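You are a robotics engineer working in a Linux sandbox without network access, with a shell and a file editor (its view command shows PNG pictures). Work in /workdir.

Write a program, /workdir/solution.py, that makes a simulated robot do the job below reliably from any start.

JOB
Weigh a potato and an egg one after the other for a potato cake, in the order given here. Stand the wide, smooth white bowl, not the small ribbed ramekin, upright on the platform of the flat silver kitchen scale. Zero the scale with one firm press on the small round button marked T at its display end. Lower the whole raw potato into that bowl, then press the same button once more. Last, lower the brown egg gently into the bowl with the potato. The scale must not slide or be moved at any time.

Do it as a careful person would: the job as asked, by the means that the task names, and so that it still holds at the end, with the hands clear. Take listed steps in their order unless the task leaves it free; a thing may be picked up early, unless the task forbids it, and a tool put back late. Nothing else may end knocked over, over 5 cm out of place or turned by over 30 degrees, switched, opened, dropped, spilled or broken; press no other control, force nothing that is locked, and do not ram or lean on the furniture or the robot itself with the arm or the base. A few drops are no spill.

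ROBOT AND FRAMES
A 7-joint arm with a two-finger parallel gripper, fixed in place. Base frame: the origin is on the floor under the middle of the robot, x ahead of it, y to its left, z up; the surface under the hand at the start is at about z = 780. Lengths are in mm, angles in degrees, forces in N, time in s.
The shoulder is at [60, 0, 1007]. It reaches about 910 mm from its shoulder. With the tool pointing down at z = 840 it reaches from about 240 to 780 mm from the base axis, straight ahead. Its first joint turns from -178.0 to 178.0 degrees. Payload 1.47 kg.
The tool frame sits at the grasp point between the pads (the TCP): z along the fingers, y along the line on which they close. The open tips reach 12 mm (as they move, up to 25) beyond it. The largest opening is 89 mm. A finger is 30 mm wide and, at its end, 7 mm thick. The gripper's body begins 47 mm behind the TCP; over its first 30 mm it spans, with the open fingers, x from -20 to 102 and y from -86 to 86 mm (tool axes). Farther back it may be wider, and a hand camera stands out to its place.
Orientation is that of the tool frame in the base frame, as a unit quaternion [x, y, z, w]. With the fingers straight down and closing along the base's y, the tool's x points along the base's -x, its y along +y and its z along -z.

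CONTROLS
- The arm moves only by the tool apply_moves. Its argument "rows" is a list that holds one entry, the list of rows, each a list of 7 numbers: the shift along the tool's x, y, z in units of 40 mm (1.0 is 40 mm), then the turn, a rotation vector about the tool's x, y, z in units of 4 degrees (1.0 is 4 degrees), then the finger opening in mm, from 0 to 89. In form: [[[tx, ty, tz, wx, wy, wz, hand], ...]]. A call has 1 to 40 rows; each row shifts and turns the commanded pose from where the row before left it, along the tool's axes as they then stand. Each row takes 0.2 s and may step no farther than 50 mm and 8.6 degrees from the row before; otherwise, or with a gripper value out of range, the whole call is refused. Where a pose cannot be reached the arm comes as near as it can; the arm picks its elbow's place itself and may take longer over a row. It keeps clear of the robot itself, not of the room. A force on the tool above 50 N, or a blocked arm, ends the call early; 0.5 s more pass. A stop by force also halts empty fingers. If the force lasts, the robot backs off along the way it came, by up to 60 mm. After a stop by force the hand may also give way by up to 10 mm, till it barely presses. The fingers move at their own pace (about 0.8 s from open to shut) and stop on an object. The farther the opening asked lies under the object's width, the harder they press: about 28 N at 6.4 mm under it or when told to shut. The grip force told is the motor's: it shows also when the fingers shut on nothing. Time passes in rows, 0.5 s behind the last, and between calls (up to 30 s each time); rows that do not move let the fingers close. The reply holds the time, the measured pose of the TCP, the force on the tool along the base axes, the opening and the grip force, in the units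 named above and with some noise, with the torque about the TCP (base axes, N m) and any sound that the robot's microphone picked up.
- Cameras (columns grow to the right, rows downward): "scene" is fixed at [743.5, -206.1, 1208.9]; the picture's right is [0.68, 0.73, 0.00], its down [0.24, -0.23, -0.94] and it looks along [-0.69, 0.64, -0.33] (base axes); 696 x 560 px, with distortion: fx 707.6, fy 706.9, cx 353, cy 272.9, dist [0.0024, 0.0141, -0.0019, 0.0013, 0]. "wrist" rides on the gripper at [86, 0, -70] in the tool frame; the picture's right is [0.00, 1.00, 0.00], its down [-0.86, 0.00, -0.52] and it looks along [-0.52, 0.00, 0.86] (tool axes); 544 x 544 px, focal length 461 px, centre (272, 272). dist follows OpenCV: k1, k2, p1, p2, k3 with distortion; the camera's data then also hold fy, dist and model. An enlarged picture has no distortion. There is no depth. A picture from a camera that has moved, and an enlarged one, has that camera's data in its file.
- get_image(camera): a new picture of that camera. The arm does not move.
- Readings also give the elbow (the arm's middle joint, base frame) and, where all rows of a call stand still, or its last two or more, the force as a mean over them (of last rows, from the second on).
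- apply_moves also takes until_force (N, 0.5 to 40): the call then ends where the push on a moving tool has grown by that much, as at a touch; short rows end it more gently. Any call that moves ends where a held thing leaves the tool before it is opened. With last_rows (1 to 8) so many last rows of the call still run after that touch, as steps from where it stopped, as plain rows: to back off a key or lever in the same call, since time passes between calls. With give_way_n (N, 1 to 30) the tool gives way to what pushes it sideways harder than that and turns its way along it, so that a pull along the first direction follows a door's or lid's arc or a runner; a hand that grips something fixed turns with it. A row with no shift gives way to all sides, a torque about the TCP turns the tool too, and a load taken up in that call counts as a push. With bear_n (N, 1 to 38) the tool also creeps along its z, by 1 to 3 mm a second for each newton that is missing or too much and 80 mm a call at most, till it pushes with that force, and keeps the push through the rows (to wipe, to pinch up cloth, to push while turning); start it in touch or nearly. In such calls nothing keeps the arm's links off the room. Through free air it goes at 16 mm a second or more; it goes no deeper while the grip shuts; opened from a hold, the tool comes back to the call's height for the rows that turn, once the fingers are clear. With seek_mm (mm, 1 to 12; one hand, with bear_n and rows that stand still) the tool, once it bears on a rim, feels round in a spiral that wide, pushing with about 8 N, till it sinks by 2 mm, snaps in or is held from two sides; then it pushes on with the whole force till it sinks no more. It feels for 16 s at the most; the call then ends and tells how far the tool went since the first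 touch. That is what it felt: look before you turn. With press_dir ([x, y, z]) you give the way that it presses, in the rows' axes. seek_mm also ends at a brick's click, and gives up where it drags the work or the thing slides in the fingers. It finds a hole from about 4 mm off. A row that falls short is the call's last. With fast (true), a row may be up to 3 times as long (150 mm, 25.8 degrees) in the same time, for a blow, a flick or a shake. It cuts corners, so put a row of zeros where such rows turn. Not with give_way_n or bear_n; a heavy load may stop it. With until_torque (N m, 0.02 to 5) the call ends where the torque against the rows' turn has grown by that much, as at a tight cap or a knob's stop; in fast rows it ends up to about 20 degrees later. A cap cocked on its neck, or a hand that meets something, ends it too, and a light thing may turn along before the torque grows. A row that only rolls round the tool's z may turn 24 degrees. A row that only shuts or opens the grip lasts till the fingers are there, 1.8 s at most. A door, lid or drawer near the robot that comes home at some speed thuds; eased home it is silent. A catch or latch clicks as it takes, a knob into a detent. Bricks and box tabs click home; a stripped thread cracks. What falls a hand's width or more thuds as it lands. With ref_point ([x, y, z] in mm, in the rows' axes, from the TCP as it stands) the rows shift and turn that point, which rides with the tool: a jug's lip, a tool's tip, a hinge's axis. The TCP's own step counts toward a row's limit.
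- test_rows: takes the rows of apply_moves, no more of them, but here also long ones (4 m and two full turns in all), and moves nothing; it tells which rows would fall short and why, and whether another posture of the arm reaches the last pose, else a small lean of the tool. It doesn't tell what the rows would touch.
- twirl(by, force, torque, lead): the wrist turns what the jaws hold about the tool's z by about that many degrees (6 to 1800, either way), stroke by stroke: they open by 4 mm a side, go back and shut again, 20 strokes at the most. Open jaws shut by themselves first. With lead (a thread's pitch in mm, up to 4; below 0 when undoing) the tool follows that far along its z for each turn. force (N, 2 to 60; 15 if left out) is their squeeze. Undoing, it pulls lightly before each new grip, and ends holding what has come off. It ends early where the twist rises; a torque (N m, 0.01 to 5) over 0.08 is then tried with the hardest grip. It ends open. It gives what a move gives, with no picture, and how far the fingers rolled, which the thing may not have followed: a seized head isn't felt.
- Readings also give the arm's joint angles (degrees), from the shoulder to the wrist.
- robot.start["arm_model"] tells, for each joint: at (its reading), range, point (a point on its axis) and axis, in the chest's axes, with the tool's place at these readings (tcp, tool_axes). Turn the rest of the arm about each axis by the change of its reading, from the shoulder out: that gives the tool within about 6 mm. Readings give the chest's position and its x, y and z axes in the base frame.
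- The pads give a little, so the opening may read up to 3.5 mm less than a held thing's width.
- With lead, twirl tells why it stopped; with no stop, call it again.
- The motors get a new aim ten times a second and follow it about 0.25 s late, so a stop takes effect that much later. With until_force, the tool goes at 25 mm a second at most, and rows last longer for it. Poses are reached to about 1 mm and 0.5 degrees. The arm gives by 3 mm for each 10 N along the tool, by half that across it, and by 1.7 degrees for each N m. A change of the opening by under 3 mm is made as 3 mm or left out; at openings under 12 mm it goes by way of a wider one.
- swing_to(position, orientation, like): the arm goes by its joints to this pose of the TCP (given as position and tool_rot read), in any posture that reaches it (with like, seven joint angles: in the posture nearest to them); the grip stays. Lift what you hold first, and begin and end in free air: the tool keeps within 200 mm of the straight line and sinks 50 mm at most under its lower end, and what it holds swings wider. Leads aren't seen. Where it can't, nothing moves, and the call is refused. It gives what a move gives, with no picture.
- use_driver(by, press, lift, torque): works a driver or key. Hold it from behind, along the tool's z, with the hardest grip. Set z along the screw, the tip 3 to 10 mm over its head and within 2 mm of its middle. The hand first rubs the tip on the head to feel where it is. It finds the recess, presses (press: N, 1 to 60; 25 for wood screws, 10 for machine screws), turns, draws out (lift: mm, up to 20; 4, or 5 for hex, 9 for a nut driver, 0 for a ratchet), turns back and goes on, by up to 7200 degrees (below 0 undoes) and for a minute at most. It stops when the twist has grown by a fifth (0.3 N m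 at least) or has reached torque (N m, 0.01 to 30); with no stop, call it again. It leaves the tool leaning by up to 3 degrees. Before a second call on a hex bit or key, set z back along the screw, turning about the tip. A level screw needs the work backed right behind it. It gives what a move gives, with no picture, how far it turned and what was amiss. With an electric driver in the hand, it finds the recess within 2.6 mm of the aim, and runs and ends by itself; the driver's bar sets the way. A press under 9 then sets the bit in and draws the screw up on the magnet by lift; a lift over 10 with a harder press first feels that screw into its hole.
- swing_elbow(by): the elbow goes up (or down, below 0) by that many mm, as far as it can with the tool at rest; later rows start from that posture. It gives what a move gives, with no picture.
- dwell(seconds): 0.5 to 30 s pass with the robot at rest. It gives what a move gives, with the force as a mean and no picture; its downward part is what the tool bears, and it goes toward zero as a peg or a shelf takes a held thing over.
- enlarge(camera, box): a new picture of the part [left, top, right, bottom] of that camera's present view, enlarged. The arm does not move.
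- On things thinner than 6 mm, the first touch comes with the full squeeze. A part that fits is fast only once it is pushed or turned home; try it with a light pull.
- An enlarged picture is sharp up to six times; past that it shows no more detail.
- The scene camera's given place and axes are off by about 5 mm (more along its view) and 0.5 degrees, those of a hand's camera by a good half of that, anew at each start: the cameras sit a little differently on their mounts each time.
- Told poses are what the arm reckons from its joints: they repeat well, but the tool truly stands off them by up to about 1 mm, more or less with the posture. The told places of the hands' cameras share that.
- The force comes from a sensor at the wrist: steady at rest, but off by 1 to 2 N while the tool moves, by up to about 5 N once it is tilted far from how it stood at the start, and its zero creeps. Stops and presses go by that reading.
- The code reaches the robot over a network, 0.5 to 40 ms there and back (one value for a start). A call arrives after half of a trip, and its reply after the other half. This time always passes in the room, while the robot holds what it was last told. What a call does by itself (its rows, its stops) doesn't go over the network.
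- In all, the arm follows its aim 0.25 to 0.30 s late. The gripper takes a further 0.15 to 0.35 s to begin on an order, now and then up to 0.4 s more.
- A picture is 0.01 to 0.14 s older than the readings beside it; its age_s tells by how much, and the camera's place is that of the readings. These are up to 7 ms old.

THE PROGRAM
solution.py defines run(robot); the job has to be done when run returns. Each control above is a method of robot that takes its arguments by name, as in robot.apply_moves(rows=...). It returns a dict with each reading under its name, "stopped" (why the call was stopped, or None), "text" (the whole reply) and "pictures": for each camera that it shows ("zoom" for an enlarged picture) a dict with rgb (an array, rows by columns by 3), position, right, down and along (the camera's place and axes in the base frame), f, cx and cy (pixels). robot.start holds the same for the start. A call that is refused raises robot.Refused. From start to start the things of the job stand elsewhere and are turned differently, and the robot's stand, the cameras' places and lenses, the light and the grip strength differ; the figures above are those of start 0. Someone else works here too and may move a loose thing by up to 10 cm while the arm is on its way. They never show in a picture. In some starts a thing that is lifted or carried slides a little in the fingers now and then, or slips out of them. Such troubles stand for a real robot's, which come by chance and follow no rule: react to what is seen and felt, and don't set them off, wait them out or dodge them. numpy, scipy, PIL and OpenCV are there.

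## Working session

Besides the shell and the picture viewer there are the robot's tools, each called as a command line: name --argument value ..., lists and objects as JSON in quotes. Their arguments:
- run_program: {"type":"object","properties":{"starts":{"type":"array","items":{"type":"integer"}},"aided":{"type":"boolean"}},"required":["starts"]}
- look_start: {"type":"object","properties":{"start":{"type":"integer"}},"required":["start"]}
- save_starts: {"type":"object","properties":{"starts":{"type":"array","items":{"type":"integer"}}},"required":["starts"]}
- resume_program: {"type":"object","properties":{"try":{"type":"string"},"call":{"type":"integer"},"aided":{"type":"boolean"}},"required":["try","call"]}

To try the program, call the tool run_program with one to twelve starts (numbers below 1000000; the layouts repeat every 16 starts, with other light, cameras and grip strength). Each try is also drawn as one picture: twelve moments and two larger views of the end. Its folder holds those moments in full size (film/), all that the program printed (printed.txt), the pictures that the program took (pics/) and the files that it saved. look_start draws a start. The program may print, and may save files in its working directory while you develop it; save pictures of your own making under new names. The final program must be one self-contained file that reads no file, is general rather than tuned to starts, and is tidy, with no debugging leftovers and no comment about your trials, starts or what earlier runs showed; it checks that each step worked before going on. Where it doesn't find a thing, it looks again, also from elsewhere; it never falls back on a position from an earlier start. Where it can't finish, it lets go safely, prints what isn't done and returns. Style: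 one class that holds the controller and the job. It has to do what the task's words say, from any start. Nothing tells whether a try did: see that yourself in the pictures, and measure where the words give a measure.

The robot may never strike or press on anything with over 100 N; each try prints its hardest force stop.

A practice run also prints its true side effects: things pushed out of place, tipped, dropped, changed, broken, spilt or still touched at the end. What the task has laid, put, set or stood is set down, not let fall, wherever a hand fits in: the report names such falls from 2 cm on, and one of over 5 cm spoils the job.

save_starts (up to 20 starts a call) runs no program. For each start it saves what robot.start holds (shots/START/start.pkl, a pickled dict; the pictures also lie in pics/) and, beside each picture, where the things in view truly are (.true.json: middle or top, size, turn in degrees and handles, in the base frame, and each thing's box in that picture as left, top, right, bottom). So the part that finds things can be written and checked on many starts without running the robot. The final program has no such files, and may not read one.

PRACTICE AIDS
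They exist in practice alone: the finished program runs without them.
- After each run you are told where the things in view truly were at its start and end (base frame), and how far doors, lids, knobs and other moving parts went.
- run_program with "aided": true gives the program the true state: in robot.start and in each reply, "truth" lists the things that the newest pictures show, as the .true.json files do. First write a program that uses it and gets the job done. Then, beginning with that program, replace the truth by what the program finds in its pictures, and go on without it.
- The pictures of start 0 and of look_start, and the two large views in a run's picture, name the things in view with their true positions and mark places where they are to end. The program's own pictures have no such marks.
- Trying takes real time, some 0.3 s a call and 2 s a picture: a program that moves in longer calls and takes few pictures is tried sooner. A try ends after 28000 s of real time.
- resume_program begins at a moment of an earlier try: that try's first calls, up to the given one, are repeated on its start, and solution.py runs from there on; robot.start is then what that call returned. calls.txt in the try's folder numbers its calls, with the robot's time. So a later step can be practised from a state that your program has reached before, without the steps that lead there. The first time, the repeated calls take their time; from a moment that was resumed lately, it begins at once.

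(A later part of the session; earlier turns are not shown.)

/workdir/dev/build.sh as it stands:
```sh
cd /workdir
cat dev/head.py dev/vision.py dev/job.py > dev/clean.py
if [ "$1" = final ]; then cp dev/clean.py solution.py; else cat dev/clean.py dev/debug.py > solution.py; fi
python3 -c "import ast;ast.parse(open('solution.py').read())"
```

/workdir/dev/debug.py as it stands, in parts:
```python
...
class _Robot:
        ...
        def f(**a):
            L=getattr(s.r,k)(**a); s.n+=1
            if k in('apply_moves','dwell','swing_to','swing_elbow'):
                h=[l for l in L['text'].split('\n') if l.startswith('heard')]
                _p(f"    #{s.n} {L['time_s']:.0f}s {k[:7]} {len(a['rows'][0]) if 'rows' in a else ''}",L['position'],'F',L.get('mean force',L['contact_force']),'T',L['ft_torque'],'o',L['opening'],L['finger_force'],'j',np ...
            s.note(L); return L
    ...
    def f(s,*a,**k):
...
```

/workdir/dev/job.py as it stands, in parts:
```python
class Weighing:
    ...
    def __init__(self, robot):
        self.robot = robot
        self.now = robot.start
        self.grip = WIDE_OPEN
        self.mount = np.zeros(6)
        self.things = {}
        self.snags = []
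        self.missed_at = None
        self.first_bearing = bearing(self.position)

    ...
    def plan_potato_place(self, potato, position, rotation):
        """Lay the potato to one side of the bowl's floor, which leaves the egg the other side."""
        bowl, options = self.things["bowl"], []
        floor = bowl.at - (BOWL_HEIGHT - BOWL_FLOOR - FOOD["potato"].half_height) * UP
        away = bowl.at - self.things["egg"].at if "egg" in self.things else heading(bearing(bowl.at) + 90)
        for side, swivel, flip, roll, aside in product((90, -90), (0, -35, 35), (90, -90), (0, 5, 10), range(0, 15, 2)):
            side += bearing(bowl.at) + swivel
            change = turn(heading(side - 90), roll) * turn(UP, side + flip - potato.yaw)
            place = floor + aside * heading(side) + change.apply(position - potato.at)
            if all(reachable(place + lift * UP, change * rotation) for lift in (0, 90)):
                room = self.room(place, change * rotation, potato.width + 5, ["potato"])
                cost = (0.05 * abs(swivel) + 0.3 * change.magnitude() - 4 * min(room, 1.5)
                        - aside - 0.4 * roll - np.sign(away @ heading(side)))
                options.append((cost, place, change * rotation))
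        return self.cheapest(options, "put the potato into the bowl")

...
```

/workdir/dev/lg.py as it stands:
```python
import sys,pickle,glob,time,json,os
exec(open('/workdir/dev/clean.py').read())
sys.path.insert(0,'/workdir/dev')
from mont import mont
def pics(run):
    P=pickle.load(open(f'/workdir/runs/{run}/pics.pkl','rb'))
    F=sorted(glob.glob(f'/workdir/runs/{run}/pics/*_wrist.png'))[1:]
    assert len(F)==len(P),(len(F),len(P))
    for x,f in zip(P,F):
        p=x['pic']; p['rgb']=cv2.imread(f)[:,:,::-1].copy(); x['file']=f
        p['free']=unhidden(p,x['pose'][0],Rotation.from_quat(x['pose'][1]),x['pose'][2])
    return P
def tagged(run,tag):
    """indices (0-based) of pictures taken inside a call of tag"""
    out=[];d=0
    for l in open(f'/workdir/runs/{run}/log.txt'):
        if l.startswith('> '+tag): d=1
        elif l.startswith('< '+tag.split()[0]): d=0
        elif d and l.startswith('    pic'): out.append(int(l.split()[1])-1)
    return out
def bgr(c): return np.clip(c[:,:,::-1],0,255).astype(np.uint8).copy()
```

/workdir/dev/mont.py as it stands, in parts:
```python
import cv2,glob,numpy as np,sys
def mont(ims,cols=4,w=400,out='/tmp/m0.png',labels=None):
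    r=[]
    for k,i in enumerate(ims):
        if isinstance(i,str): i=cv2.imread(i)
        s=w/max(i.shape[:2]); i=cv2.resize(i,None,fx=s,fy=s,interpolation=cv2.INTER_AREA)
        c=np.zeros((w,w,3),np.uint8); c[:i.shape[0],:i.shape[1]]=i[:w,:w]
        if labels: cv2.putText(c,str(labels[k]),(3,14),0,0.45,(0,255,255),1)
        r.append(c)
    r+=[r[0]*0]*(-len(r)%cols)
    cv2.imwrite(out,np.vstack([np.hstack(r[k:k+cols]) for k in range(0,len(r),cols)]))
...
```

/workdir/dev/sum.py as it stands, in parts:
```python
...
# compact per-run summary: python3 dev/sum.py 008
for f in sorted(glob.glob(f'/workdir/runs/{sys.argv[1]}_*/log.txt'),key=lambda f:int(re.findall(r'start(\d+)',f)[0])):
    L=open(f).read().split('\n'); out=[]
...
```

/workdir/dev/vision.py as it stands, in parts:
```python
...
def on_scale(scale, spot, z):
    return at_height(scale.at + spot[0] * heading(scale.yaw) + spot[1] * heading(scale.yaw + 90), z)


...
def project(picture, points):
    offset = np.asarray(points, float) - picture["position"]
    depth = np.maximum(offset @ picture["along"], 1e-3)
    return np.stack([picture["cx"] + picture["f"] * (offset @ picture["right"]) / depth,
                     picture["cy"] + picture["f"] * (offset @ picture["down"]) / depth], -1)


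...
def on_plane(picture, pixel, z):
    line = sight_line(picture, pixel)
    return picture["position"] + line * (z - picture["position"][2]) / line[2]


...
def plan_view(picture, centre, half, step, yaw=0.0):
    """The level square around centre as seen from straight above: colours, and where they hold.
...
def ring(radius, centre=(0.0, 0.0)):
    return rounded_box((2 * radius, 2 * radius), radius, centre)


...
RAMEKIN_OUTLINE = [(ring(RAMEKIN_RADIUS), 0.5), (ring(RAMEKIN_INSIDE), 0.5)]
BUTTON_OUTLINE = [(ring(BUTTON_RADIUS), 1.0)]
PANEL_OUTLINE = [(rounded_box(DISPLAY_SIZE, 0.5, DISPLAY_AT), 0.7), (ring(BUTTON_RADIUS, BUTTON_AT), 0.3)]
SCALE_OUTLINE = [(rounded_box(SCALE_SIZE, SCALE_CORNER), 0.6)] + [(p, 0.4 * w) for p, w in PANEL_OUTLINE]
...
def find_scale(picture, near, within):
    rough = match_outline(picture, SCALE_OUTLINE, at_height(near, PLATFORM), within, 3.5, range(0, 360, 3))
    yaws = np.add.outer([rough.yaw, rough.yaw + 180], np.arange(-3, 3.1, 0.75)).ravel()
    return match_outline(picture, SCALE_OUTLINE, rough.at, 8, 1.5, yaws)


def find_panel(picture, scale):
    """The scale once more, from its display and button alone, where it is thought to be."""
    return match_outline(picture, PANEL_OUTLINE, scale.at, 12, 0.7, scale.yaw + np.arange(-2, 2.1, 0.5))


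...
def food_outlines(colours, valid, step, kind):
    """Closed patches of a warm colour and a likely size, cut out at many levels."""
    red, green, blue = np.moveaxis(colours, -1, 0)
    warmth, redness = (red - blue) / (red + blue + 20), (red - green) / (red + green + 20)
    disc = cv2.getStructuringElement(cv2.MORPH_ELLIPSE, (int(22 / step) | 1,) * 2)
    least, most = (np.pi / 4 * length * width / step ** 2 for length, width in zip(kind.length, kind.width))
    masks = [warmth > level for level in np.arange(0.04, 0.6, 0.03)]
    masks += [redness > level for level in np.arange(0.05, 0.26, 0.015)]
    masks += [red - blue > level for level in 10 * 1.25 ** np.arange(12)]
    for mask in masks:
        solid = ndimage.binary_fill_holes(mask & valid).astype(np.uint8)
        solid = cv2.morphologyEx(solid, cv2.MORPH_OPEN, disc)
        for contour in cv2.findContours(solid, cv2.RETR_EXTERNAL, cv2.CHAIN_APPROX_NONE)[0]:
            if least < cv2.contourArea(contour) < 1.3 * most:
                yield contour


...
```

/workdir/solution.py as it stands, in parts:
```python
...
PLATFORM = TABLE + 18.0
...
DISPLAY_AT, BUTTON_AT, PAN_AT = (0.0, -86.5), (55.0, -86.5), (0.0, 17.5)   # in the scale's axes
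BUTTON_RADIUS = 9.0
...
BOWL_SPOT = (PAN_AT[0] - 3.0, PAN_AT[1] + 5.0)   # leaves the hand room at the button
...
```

```bash
cd /workdir && python3 - <<'E'
def sub(f,a,b):
    s=open(f).read(); assert s.count(a)==1,(f,a,s.count(a)); open(f,'w').write(s.replace(a,b))
V='dev/vision.py'; J='dev/job.py'
sub(V,'BUTTON_OUTLINE = [(ring(BUTTON_RADIUS), 1.0)]\n','')
sub(V,'''        solid = ndimage.binary_fill_holes(mask & valid).astype(np.uint8)
        solid = cv2.morphologyEx(solid, cv2.MORPH_OPEN, disc)
        for contour in cv2.findContours(solid,''','''        patches = ndimage.binary_fill_holes(mask & valid).astype(np.uint8)
        patches = cv2.morphologyEx(patches, cv2.MORPH_OPEN, disc)
        for contour in cv2.findContours(patches,''')
sub(J,'''        for side, swivel, flip, roll, aside in product((90, -90), (0, -35, 35), (90, -90), (0, 5, 10), range(0, 15, 2)):''',
'''        ways = product((90, -90), (0, -35, 35), (90, -90), (0, 5, 10), range(0, 15, 2))
        for side, swivel, flip, roll, aside in ways:''')
sub(J,'''        self.things = {}
        self.snags = []
        self.missed_at = None
''','''        self.things = {}        # by name, as last seen
        self.snags = []         # where, and turned how, the hand was stopped short of a grasp
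        self.missed_at = None   # where a last look before a grasp didn't show the thing
''')
sub(J,'''        self.mount = np.zeros(6)
''','''        self.mount = np.zeros(6)   # how the hand camera sits off its told place
''')
s=open(J).read()
s=s.replace("self.things = {}        #","self.things = {}           #").replace("self.snags = []         #","self.snags = []            #").replace("self.missed_at = None   #","self.missed_at = None      #")
open(J,'w').write(s)
E
bash dev/build.sh final; awk 'length>116{print FNR": "length}' solution.py; sed -n '/^class/,/controller/p' solution.py; md5sum solution.py
cat > /tmp/d4.py <<'E'
# display crops from an unaided run: every wrist picture in which the panel is found at the true place
exec(open('/workdir/dev/lg.py').read())
import re
rows=[]
for d in sorted(glob.glob(f'/workdir/runs/{sys.argv[1]}_*')):
    F=sorted(glob.glob(d+'/pics/*_wrist.png')); ims=[]; sc=None
    def load(f):
        j=json.load(open(f[:-4]+'.json')); p={k:np.array(j[k],float) for k in('position','right','down','along')}
        p.update(f=j['f'],cx=j['cx'],cy=j['cy'],rgb=cv2.imread(f)[:,:,::-1].copy()); p['free']=np.ones(p['rgb'].shape[:2],np.uint8); return p
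    P=[load(f) for f in F]
    C=[find_scale(p,on_plane(p,(272,272),PLATFORM),130) for p in P[2:10]]
    sc=max(C,key=lambda c:c.score)
    for i,p in enumerate(P):
        c=on_scale(sc,(15,-86),PLATFORM)
        if i>8 and abs(np.linalg.norm(c-p['position'])-260)<12 and np.linalg.norm(project(p,c)-272)<25:
            pan=find_panel(p,sc)
            col,v=plan_view(p,on_scale(pan,DISPLAY_AT,PLATFORM),33,0.45,pan.yaw)
            im=bgr(col)[::-1][35:110].copy(); cv2.putText(im,f'{d.split("start")[-1]} {i}',(2,11),0,0.4,(0,0,255),1); ims.append(im)
    while len(ims)<7: ims.append(ims[0]*0)
    last=[p for p in P if np.linalg.norm(project(p,on_scale(sc,BOWL_SPOT,865))-272)<25][-1]
    col,v=plan_view(last,on_scale(sc,BOWL_SPOT,850),95,1.27,sc.yaw)
    rows.append((np.hstack(ims[:7]),bgr(col)[::-1].copy()))
cv2.imwrite('/tmp/m0.png',np.vstack([r[0] for r in rows]))
B=[cv2.resize(r[1],None,fx=1.6,fy=1.6) for r in rows]; B+=[B[0]*0]*(-len(B)%6)
cv2.imwrite('/tmp/m1.png',np.vstack([np.hstack(B[i:i+6]) for i in range(0,len(B),6)]))
E
cat runs/018_start228/pics/001_wrist.json 2>/dev/null | head -c 600; ls runs/018_start228/pics | head -5
```

```text
class Weighing:
    """Moves the arm, keeps track of the things on the table, and does the job's steps."""

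    def __init__(self, robot):
        self.robot = robot
        self.now = robot.start
        self.grip = WIDE_OPEN
        self.mount = np.zeros(6)   # how the hand camera sits off its told place
        self.things = {}           # by name, as last seen
        self.snags = []            # where, and turned how, the hand was stopped short of a grasp
        self.missed_at = None      # where a last look before a grasp didn't show the thing
        self.first_bearing = bearing(self.position)

    # ------------------------------------------------------------ controller
1096b757f4ded10e15420cd383d43580  solution.py
000_scene.json
000_scene.png
000_wrist.json
000_wrist.png
006_wrist.json
```

run_program --starts '[1000,1001,1002,1003,1004,1005,1006,1007,1008,1009,1010,1011]'

```text
start 1000: the program ran to its end; ended at 369 s after 263 calls; force stops 0; side effects: none; picture: runs/019_start1000/film.png
truly, at the start (base frame, mm): serving dish middle [481.0, 240.0, 814.0], turned -125.0 degrees; kitchen scale pan top [243.0, 495.0, 798.0], turned -37.0 degrees; kitchen scale tare button middle [224.0, 378.0, 799.0], slid to -0.0 (shut 0.0, open 2.0); potato middle [27.0, 604.0, 806.0], turned 56.0 degrees; egg middle [487.0, 463.0, 813.0], turned -53.0 degrees; kitchen scale middle [232.0, 480.0, 789.0], turned -37.0 degrees; ramekin middle [474.0, 474.0, 803.0], turned -45.0 degrees; measuring jug middle [657.0, 398.0, 833.0], turned -20.0 degrees
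truly, at the end (base frame, mm): serving dish middle [245.0, 497.0, 832.0], turned -127.0 degrees; kitchen scale tare button middle [224.0, 378.0, 799.0], slid to -0.0 (shut 0.0, open 2.0); potato middle [238.0, 499.0, 833.0], turned 75.0 degrees; egg middle [280.0, 473.0, 854.0], turned -51.0 degrees; kitchen scale middle [232.0, 480.0, 789.0], turned -37.0 degrees; ramekin middle [474.0, 474.0, 803.0], turned -45.0 degrees
truly, parts that move: kitchen scale tare button slides from 0 (shut) to 2 (open) mm: -0 at the start, -0 to -0 on the way, -0 at the end; salt spout flap turns from 0 (shut) to 55 (open) degrees: -0 at the start, -0 to -0 on the way, -0 at the end
Done: the potato and the egg are weighed and lie in the bowl on the scale.

start 1001: the program ran to its end; ended at 318 s after 211 calls; force stops 0; side effects: none; picture: runs/019_start1001/film.png
truly, at the start (base frame, mm): serving dish middle [422.0, 333.0, 814.0], turned -42.0 degrees; kitchen scale pan top [274.0, 487.0, 798.0], turned -45.0 degrees; kitchen scale tare button middle [240.0, 374.0, 799.0], slid to -0.0 (shut 0.0, open 2.0); potato middle [70.0, 499.0, 806.0], turned 127.0 degrees; egg middle [487.0, 463.0, 813.0], turned -53.0 degrees; kitchen scale middle [261.0, 474.0, 789.0], turned -45.0 degrees; teaspoon middle [226.0, 721.0, 787.0], turned -33.0 degrees
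truly, at the end (base frame, mm): serving dish middle [278.0, 492.0, 832.0], turned -40.0 degrees; kitchen scale tare button middle [240.0, 374.0, 799.0], slid to -0.0 (shut 0.0, open 2.0); potato middle [271.0, 496.0, 834.0], turned -109.0 degrees; egg middle [317.0, 473.0, 855.0], turned -53.0 degrees; kitchen scale middle [261.0, 474.0, 789.0], turned -45.0 degrees; ramekin middle [475.0, 475.0, 803.0], turned -45.0 degrees; teaspoon middle [226.0, 721.0, 787.0], turned -33.0 degrees
truly, parts that move: kitchen scale tare button slides from 0 (shut) to 2 (open) mm: -0 at the start, -0 to -0 on the way, -0 at the end
Done: the potato and the egg are weighed and lie in the bowl on the scale.

start 1002: the program ran to its end; ended at 416 s after 281 calls; force stops 0; side effects: none; picture: runs/019_start1002/film.png
truly, at the start (base frame, mm): serving dish middle [485.0, 144.0, 814.0], turned 13.0 degrees; kitchen scale pan top [242.0, 358.0, 798.0], turned -16.0 degrees; kitchen scale tare button middle [267.0, 243.0, 799.0], slid to -0.0 (shut 0.0, open 2.0); potato middle [138.0, 559.0, 806.0], turned -11.0 degrees; egg middle [488.0, 392.0, 813.0], turned -53.0 degrees; kitchen scale middle [237.0, 341.0, 789.0], turned -16.0 degrees; teaspoon middle [226.0, 651.0, 787.0], turned -33.0 degrees; ramekin middle [474.0, 403.0, 803.0], turned -45.0 degrees
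truly, at the end (base frame, mm): serving dish middle [243.0, 363.0, 832.0], turned 12.0 degrees; kitchen scale tare button middle [267.0, 243.0, 799.0], slid to -0.0 (shut 0.0, open 2.0); potato middle [236.0, 365.0, 832.0], turned 70.0 degrees; egg middle [281.0, 342.0, 854.0], turned -50.0 degrees; kitchen scale middle [237.0, 341.0, 789.0], turned -16.0 degrees; ramekin middle [474.0, 403.0, 803.0], turned -45.0 degrees
truly, parts that move: kitchen scale tare button slides from 0 (shut) to 2 (open) mm: -0 at the start, -0 to -0 on the way, -0 at the end; salt spout flap turns from 0 (shut) to 55 (open) degrees: -0 at the start, -0 to -0 on the way, -0 at the end
Done: the potato and the egg are weighed and lie in the bowl on the scale.

start 1003: the program ran to its end; ended at 387 s after 253 calls; force stops 0; side effects: none; picture: runs/019_start1003/film.png
truly, at the start (base frame, mm): serving dish middle [510.0, 76.0, 814.0], turned -73.0 degrees; kitchen scale pan top [310.0, 451.0, 798.0], turned -45.0 degrees; kitchen scale tare button middle [275.0, 339.0, 799.0], slid to -0.0 (shut 0.0, open 2.0); potato middle [126.0, 515.0, 806.0], turned -44.0 degrees; egg middle [523.0, 427.0, 813.0], turned -53.0 degrees; kitchen scale middle [297.0, 439.0, 789.0], turned -45.0 degrees
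truly, at the end (base frame, mm): serving dish middle [313.0, 457.0, 832.0], turned -74.0 degrees; kitchen scale tare button middle [275.0, 339.0, 799.0], slid to -0.0 (shut 0.0, open 2.0); potato middle [306.0, 459.0, 832.0], turned 66.0 degrees; egg middle [349.0, 433.0, 853.0], turned -50.0 degrees; kitchen scale middle [297.0, 439.0, 789.0], turned -45.0 degrees; ramekin middle [509.0, 438.0, 803.0], turned -45.0 degrees; teaspoon middle [261.0, 686.0, 787.0], turned -33.0 degrees
truly, parts that move: kitchen scale tare button slides from 0 (shut) to 2 (open) mm: -0 at the start, -0 to -0 on the way, -0 at the end; salt spout flap turns from 0 (shut) to 55 (open) degrees: -0 at the start, -0 to -0 on the way, -0 at the end
Done: the potato and the egg are weighed and lie in the bowl on the scale.

start 1004: the program ran to its end; ended at 355 s after 248 calls; force stops 0; side effects: none; picture: runs/019_start1004/film.png
truly, at the start (base frame, mm): serving dish middle [501.0, 229.0, 814.0], turned 138.0 degrees; kitchen scale pan top [239.0, 522.0, 798.0], turned -45.0 degrees; kitchen scale tare button middle [204.0, 409.0, 799.0], slid to -0.0 (shut 0.0, open 2.0); potato middle [61.0, 651.0, 806.0], turned 21.0 degrees; egg middle [452.0, 498.0, 813.0], turned -53.0 degrees; kitchen scale middle [226.0, 509.0, 789.0], turned -45.0 degrees; ramekin middle [438.0, 509.0, 803.0], turned -45.0 degrees; measuring jug middle [622.0, 433.0, 833.0], turned -20.0 degrees
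truly, at the end (base frame, mm): serving dish middle [240.0, 527.0, 832.0], turned 142.0 degrees; kitchen scale tare button middle [204.0, 409.0, 799.0], slid to -0.0 (shut 0.0, open 2.0); potato middle [233.0, 528.0, 832.0], turned 78.0 degrees; egg middle [282.0, 517.0, 854.0], turned -33.0 degrees; kitchen scale middle [226.0, 509.0, 789.0], turned -45.0 degrees; ramekin middle [438.0, 509.0, 803.0], turned -45.0 degrees; teaspoon middle [191.0, 757.0, 787.0], turned -33.0 degrees
truly, parts that move: kitchen scale tare button slides from 0 (shut) to 2 (open) mm: -0 at the start, -0 to -0 on the way, -0 at the end
Done: the potato and the egg are weighed and lie in the bowl on the scale.

start 1005: the program ran to its end; ended at 398 s after 283 calls; force stops 0; side effects: none; picture: runs/019_start1005/film.png
truly, at the start (base frame, mm): serving dish middle [534.0, 188.0, 814.0], turned -165.0 degrees; kitchen scale pan top [274.0, 487.0, 798.0], turned -45.0 degrees; kitchen scale tare button middle [240.0, 374.0, 799.0], slid to -0.0 (shut 0.0, open 2.0); potato middle [39.0, 553.0, 806.0], turned -143.0 degrees; egg middle [487.0, 463.0, 813.0], turned -53.0 degrees; kitchen scale middle [261.0, 474.0, 789.0], turned -45.0 degrees
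truly, at the end (base frame, mm): serving dish middle [276.0, 493.0, 832.0], turned -165.0 degrees; kitchen scale tare button middle [240.0, 374.0, 799.0], slid to -0.0 (shut 0.0, open 2.0); potato middle [267.0, 496.0, 833.0], turned -107.0 degrees; egg middle [318.0, 484.0, 854.0], turned -33.0 degrees; kitchen scale middle [261.0, 474.0, 789.0], turned -45.0 degrees; ramekin middle [474.0, 474.0, 803.0], turned -45.0 degrees; teaspoon middle [226.0, 721.0, 787.0], turned -33.0 degrees
truly, parts that move: kitchen scale tare button slides from 0 (shut) to 2 (open) mm: -0 at the start, -0 to -0 on the way, -0 at the end
Done: the potato and the egg are weighed and lie in the bowl on the scale.

start 1006: the program ran to its end; ended at 377 s after 248 calls; force stops 0; side effects: none; picture: runs/019_start1006/film.png
truly, at the start (base frame, mm): serving dish middle [413.0, 221.0, 814.0], turned 176.0 degrees; kitchen scale pan top [180.0, 427.0, 798.0], turned -5.0 degrees; kitchen scale tare button middle [226.0, 319.0, 799.0], slid to -0.0 (shut 0.0, open 2.0); potato middle [70.0, 646.0, 806.0], turned -54.0 degrees; egg middle [452.0, 427.0, 813.0], turned -53.0 degrees; kitchen scale middle [179.0, 409.0, 789.0], turned -5.0 degrees; teaspoon middle [191.0, 686.0, 787.0], turned -33.0 degrees; ramekin middle [438.0, 439.0, 803.0], turned -45.0 degrees
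truly, at the end (base frame, mm): serving dish middle [181.0, 430.0, 832.0], turned 176.0 degrees; kitchen scale tare button middle [226.0, 319.0, 799.0], slid to -0.0 (shut 0.0, open 2.0); potato middle [174.0, 431.0, 832.0], turned 81.0 degrees; egg middle [222.0, 419.0, 855.0], turned -34.0 degrees; kitchen scale middle [179.0, 409.0, 789.0], turned -5.0 degrees; ramekin middle [438.0, 438.0, 803.0], turned -44.0 degrees; teaspoon middle [191.0, 686.0, 787.0], turned -33.0 degrees
truly, parts that move: kitchen scale tare button slides from 0 (shut) to 2 (open) mm: -0 at the start, -0 to -0 on the way, -0 at the end
Done: the potato and the egg are weighed and lie in the bowl on the scale.

start 1007: the program ran to its end; ended at 350 s after 233 calls; force stops 0; side effects: none; picture: runs/019_start1007/film.png
truly, at the start (base frame, mm): serving dish middle [631.0, 173.0, 814.0], turned 135.0 degrees; kitchen scale pan top [315.0, 468.0, 798.0], turned -53.0 degrees; kitchen scale tare button middle [264.0, 362.0, 799.0], slid to -0.0 (shut 0.0, open 2.0); potato middle [184.0, 564.0, 806.0], turned 32.0 degrees; egg middle [523.0, 427.0, 813.0], turned -53.0 degrees; kitchen scale middle [300.0, 458.0, 789.0], turned -53.0 degrees; teaspoon middle [261.0, 686.0, 787.0], turned -33.0 degrees
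truly, at the end (base frame, mm): serving dish middle [318.0, 474.0, 832.0], turned 135.0 degrees; kitchen scale tare button middle [264.0, 362.0, 799.0], slid to -0.0 (shut 0.0, open 2.0); potato middle [311.0, 477.0, 833.0], turned 68.0 degrees; egg middle [356.0, 454.0, 853.0], turned -46.0 degrees; kitchen scale middle [300.0, 458.0, 789.0], turned -53.0 degrees; ramekin middle [509.0, 439.0, 803.0], turned -45.0 degrees; teaspoon middle [261.0, 686.0, 787.0], turned -33.0 degrees
truly, parts that move: kitchen scale tare button slides from 0 (shut) to 2 (open) mm: -0 at the start, -0 to -0 on the way, -0 at the end
Done: the potato and the egg are weighed and lie in the bowl on the scale.

start 1008: the program ran to its end; ended at 411 s after 288 calls; force stops 0; side effects: none; picture: runs/019_start1008/film.png
truly, at the start (base frame, mm): serving dish middle [327.0, 224.0, 814.0], turned -107.0 degrees; kitchen scale pan top [203.0, 487.0, 798.0], turned -45.0 degrees; kitchen scale tare button middle [169.0, 374.0, 799.0], slid to -0.0 (shut 0.0, open 2.0); potato middle [33.0, 634.0, 806.0], turned -158.0 degrees; egg middle [417.0, 463.0, 813.0], turned -53.0 degrees; kitchen scale middle [191.0, 474.0, 789.0], turned -45.0 degrees; teaspoon middle [155.0, 721.0, 787.0], turned -33.0 degrees
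truly, at the end (base frame, mm): serving dish middle [205.0, 493.0, 832.0], turned -110.0 degrees; kitchen scale tare button middle [169.0, 374.0, 799.0], slid to -0.0 (shut 0.0, open 2.0); potato middle [196.0, 495.0, 833.0], turned -101.0 degrees; egg middle [247.0, 484.0, 854.0], turned -35.0 degrees; kitchen scale middle [191.0, 474.0, 789.0], turned -45.0 degrees; ramekin middle [403.0, 474.0, 803.0], turned -45.0 degrees; teaspoon middle [155.0, 721.0, 787.0], turned -33.0 degrees
truly, parts that move: kitchen scale tare button slides from 0 (shut) to 2 (open) mm: -0 at the start, -0 to -0 on the way, -0 at the end
Done: the potato and the egg are weighed and lie in the bowl on the scale.

start 1009: the program ran to its end; ended at 342 s after 229 calls; force stops 0; side effects: none; picture: runs/019_start1009/film.png
truly, at the start (base frame, mm): serving dish middle [336.0, 334.0, 814.0], turned 163.0 degrees; kitchen scale pan top [274.0, 557.0, 798.0], turned -45.0 degrees; kitchen scale tare button middle [240.0, 445.0, 799.0], slid to -0.0 (shut 0.0, open 2.0); potato middle [-16.0, 648.0, 806.0], turned 61.0 degrees; egg middle [488.0, 533.0, 813.0], turned -53.0 degrees; kitchen scale middle [262.0, 544.0, 789.0], turned -45.0 degrees; ramekin middle [474.0, 544.0, 803.0], turned -45.0 degrees
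truly, at the end (base frame, mm): serving dish middle [278.0, 562.0, 832.0], turned 166.0 degrees; kitchen scale tare button middle [240.0, 445.0, 799.0], slid to -0.0 (shut 0.0, open 2.0); potato middle [273.0, 563.0, 832.0], turned 75.0 degrees; egg middle [315.0, 538.0, 854.0], turned -40.0 degrees; kitchen scale middle [262.0, 544.0, 789.0], turned -45.0 degrees; ramekin middle [475.0, 544.0, 803.0], turned -45.0 degrees; teaspoon middle [226.0, 792.0, 787.0], turned -33.0 degrees
truly, parts that move: kitchen scale tare button slides from 0 (shut) to 2 (open) mm: -0 at the start, -0 to -0 on the way, -0 at the end
Done: the potato and the egg are weighed and lie in the bowl on the scale.

start 1010: the program ran to its end; ended at 357 s after 251 calls; force stops 0; side effects: none; picture: runs/019_start1010/film.png
truly, at the start (base frame, mm): serving dish middle [483.0, 237.0, 814.0], turned 36.0 degrees; kitchen scale pan top [310.0, 522.0, 798.0], turned -45.0 degrees; kitchen scale tare button middle [275.0, 410.0, 799.0], slid to -0.0 (shut 0.0, open 2.0); potato middle [153.0, 595.0, 806.0], turned -49.0 degrees; egg middle [523.0, 498.0, 813.0], turned -53.0 degrees; kitchen scale middle [297.0, 509.0, 789.0], turned -45.0 degrees; ramekin middle [509.0, 509.0, 803.0], turned -45.0 degrees; measuring jug middle [692.0, 433.0, 833.0], turned -20.0 degrees
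truly, at the end (base frame, mm): serving dish middle [313.0, 526.0, 832.0], turned 35.0 degrees; kitchen scale tare button middle [275.0, 410.0, 799.0], slid to -0.0 (shut 0.0, open 2.0); potato middle [306.0, 529.0, 833.0], turned 71.0 degrees; egg middle [352.0, 507.0, 853.0], turned -48.0 degrees; kitchen scale middle [297.0, 509.0, 789.0], turned -45.0 degrees; ramekin middle [509.0, 509.0, 803.0], turned -45.0 degrees; teaspoon middle [261.0, 757.0, 787.0], turned -33.0 degrees
truly, parts that move: kitchen scale tare button slides from 0 (shut) to 2 (open) mm: -0 at the start, -0 to -0 on the way, -0 at the end
Done: the potato and the egg are weighed and lie in the bowl on the scale.

start 1011: the program ran to its end; ended at 410 s after 298 calls; force stops 0; side effects: none; picture: runs/019_start1011/film.png
truly, at the start (base frame, mm): serving dish middle [346.0, 309.0, 814.0], turned 112.0 degrees; kitchen scale pan top [248.0, 536.0, 798.0], turned -44.0 degrees; kitchen scale tare button middle [216.0, 423.0, 799.0], slid to -0.0 (shut 0.0, open 2.0); potato middle [169.0, 684.0, 806.0], turned -151.0 degrees; egg middle [487.0, 534.0, 813.0], turned -53.0 degrees; kitchen scale middle [236.0, 523.0, 789.0], turned -44.0 degrees; ramekin middle [474.0, 545.0, 803.0], turned -45.0 degrees; measuring jug middle [657.0, 468.0, 833.0], turned -20.0 degrees
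truly, at the end (base frame, mm): serving dish middle [254.0, 542.0, 832.0], turned 119.0 degrees; kitchen scale tare button middle [216.0, 423.0, 799.0], slid to -0.0 (shut 0.0, open 2.0); potato middle [246.0, 545.0, 833.0], turned -104.0 degrees; egg middle [297.0, 540.0, 856.0], turned -38.0 degrees; kitchen scale middle [236.0, 523.0, 789.0], turned -44.0 degrees; ramekin middle [476.0, 544.0, 803.0], turned -46.0 degrees; teaspoon middle [226.0, 792.0, 787.0], turned -33.0 degrees
truly, parts that move: kitchen scale tare button slides from 0 (shut) to 2 (open) mm: -0 at the start, -0 to -0 on the way, -0 at the end; salt spout flap turns from 0 (shut) to 55 (open) degrees: -0 at the start, -0 to -0 on the way, -0 at the end
Done: the potato and the egg are weighed and lie in the bowl on the scale.
```

```bash
cd /workdir && cat runs/019_start1000/pics/006_wrist.json | head -c 500; echo; python3 /tmp/d4.py 019
```

```text
{"position": [367.1, 355.2, 1269.4], "right": [0.7583, -0.6519, -0.0037], "down": [-0.652, -0.7582, -0.0006], "along": [-0.0024, 0.0029, -1.0], "f": 461.0, "cx": 272.0, "cy": 272.0, "age_s": 0.108}
```

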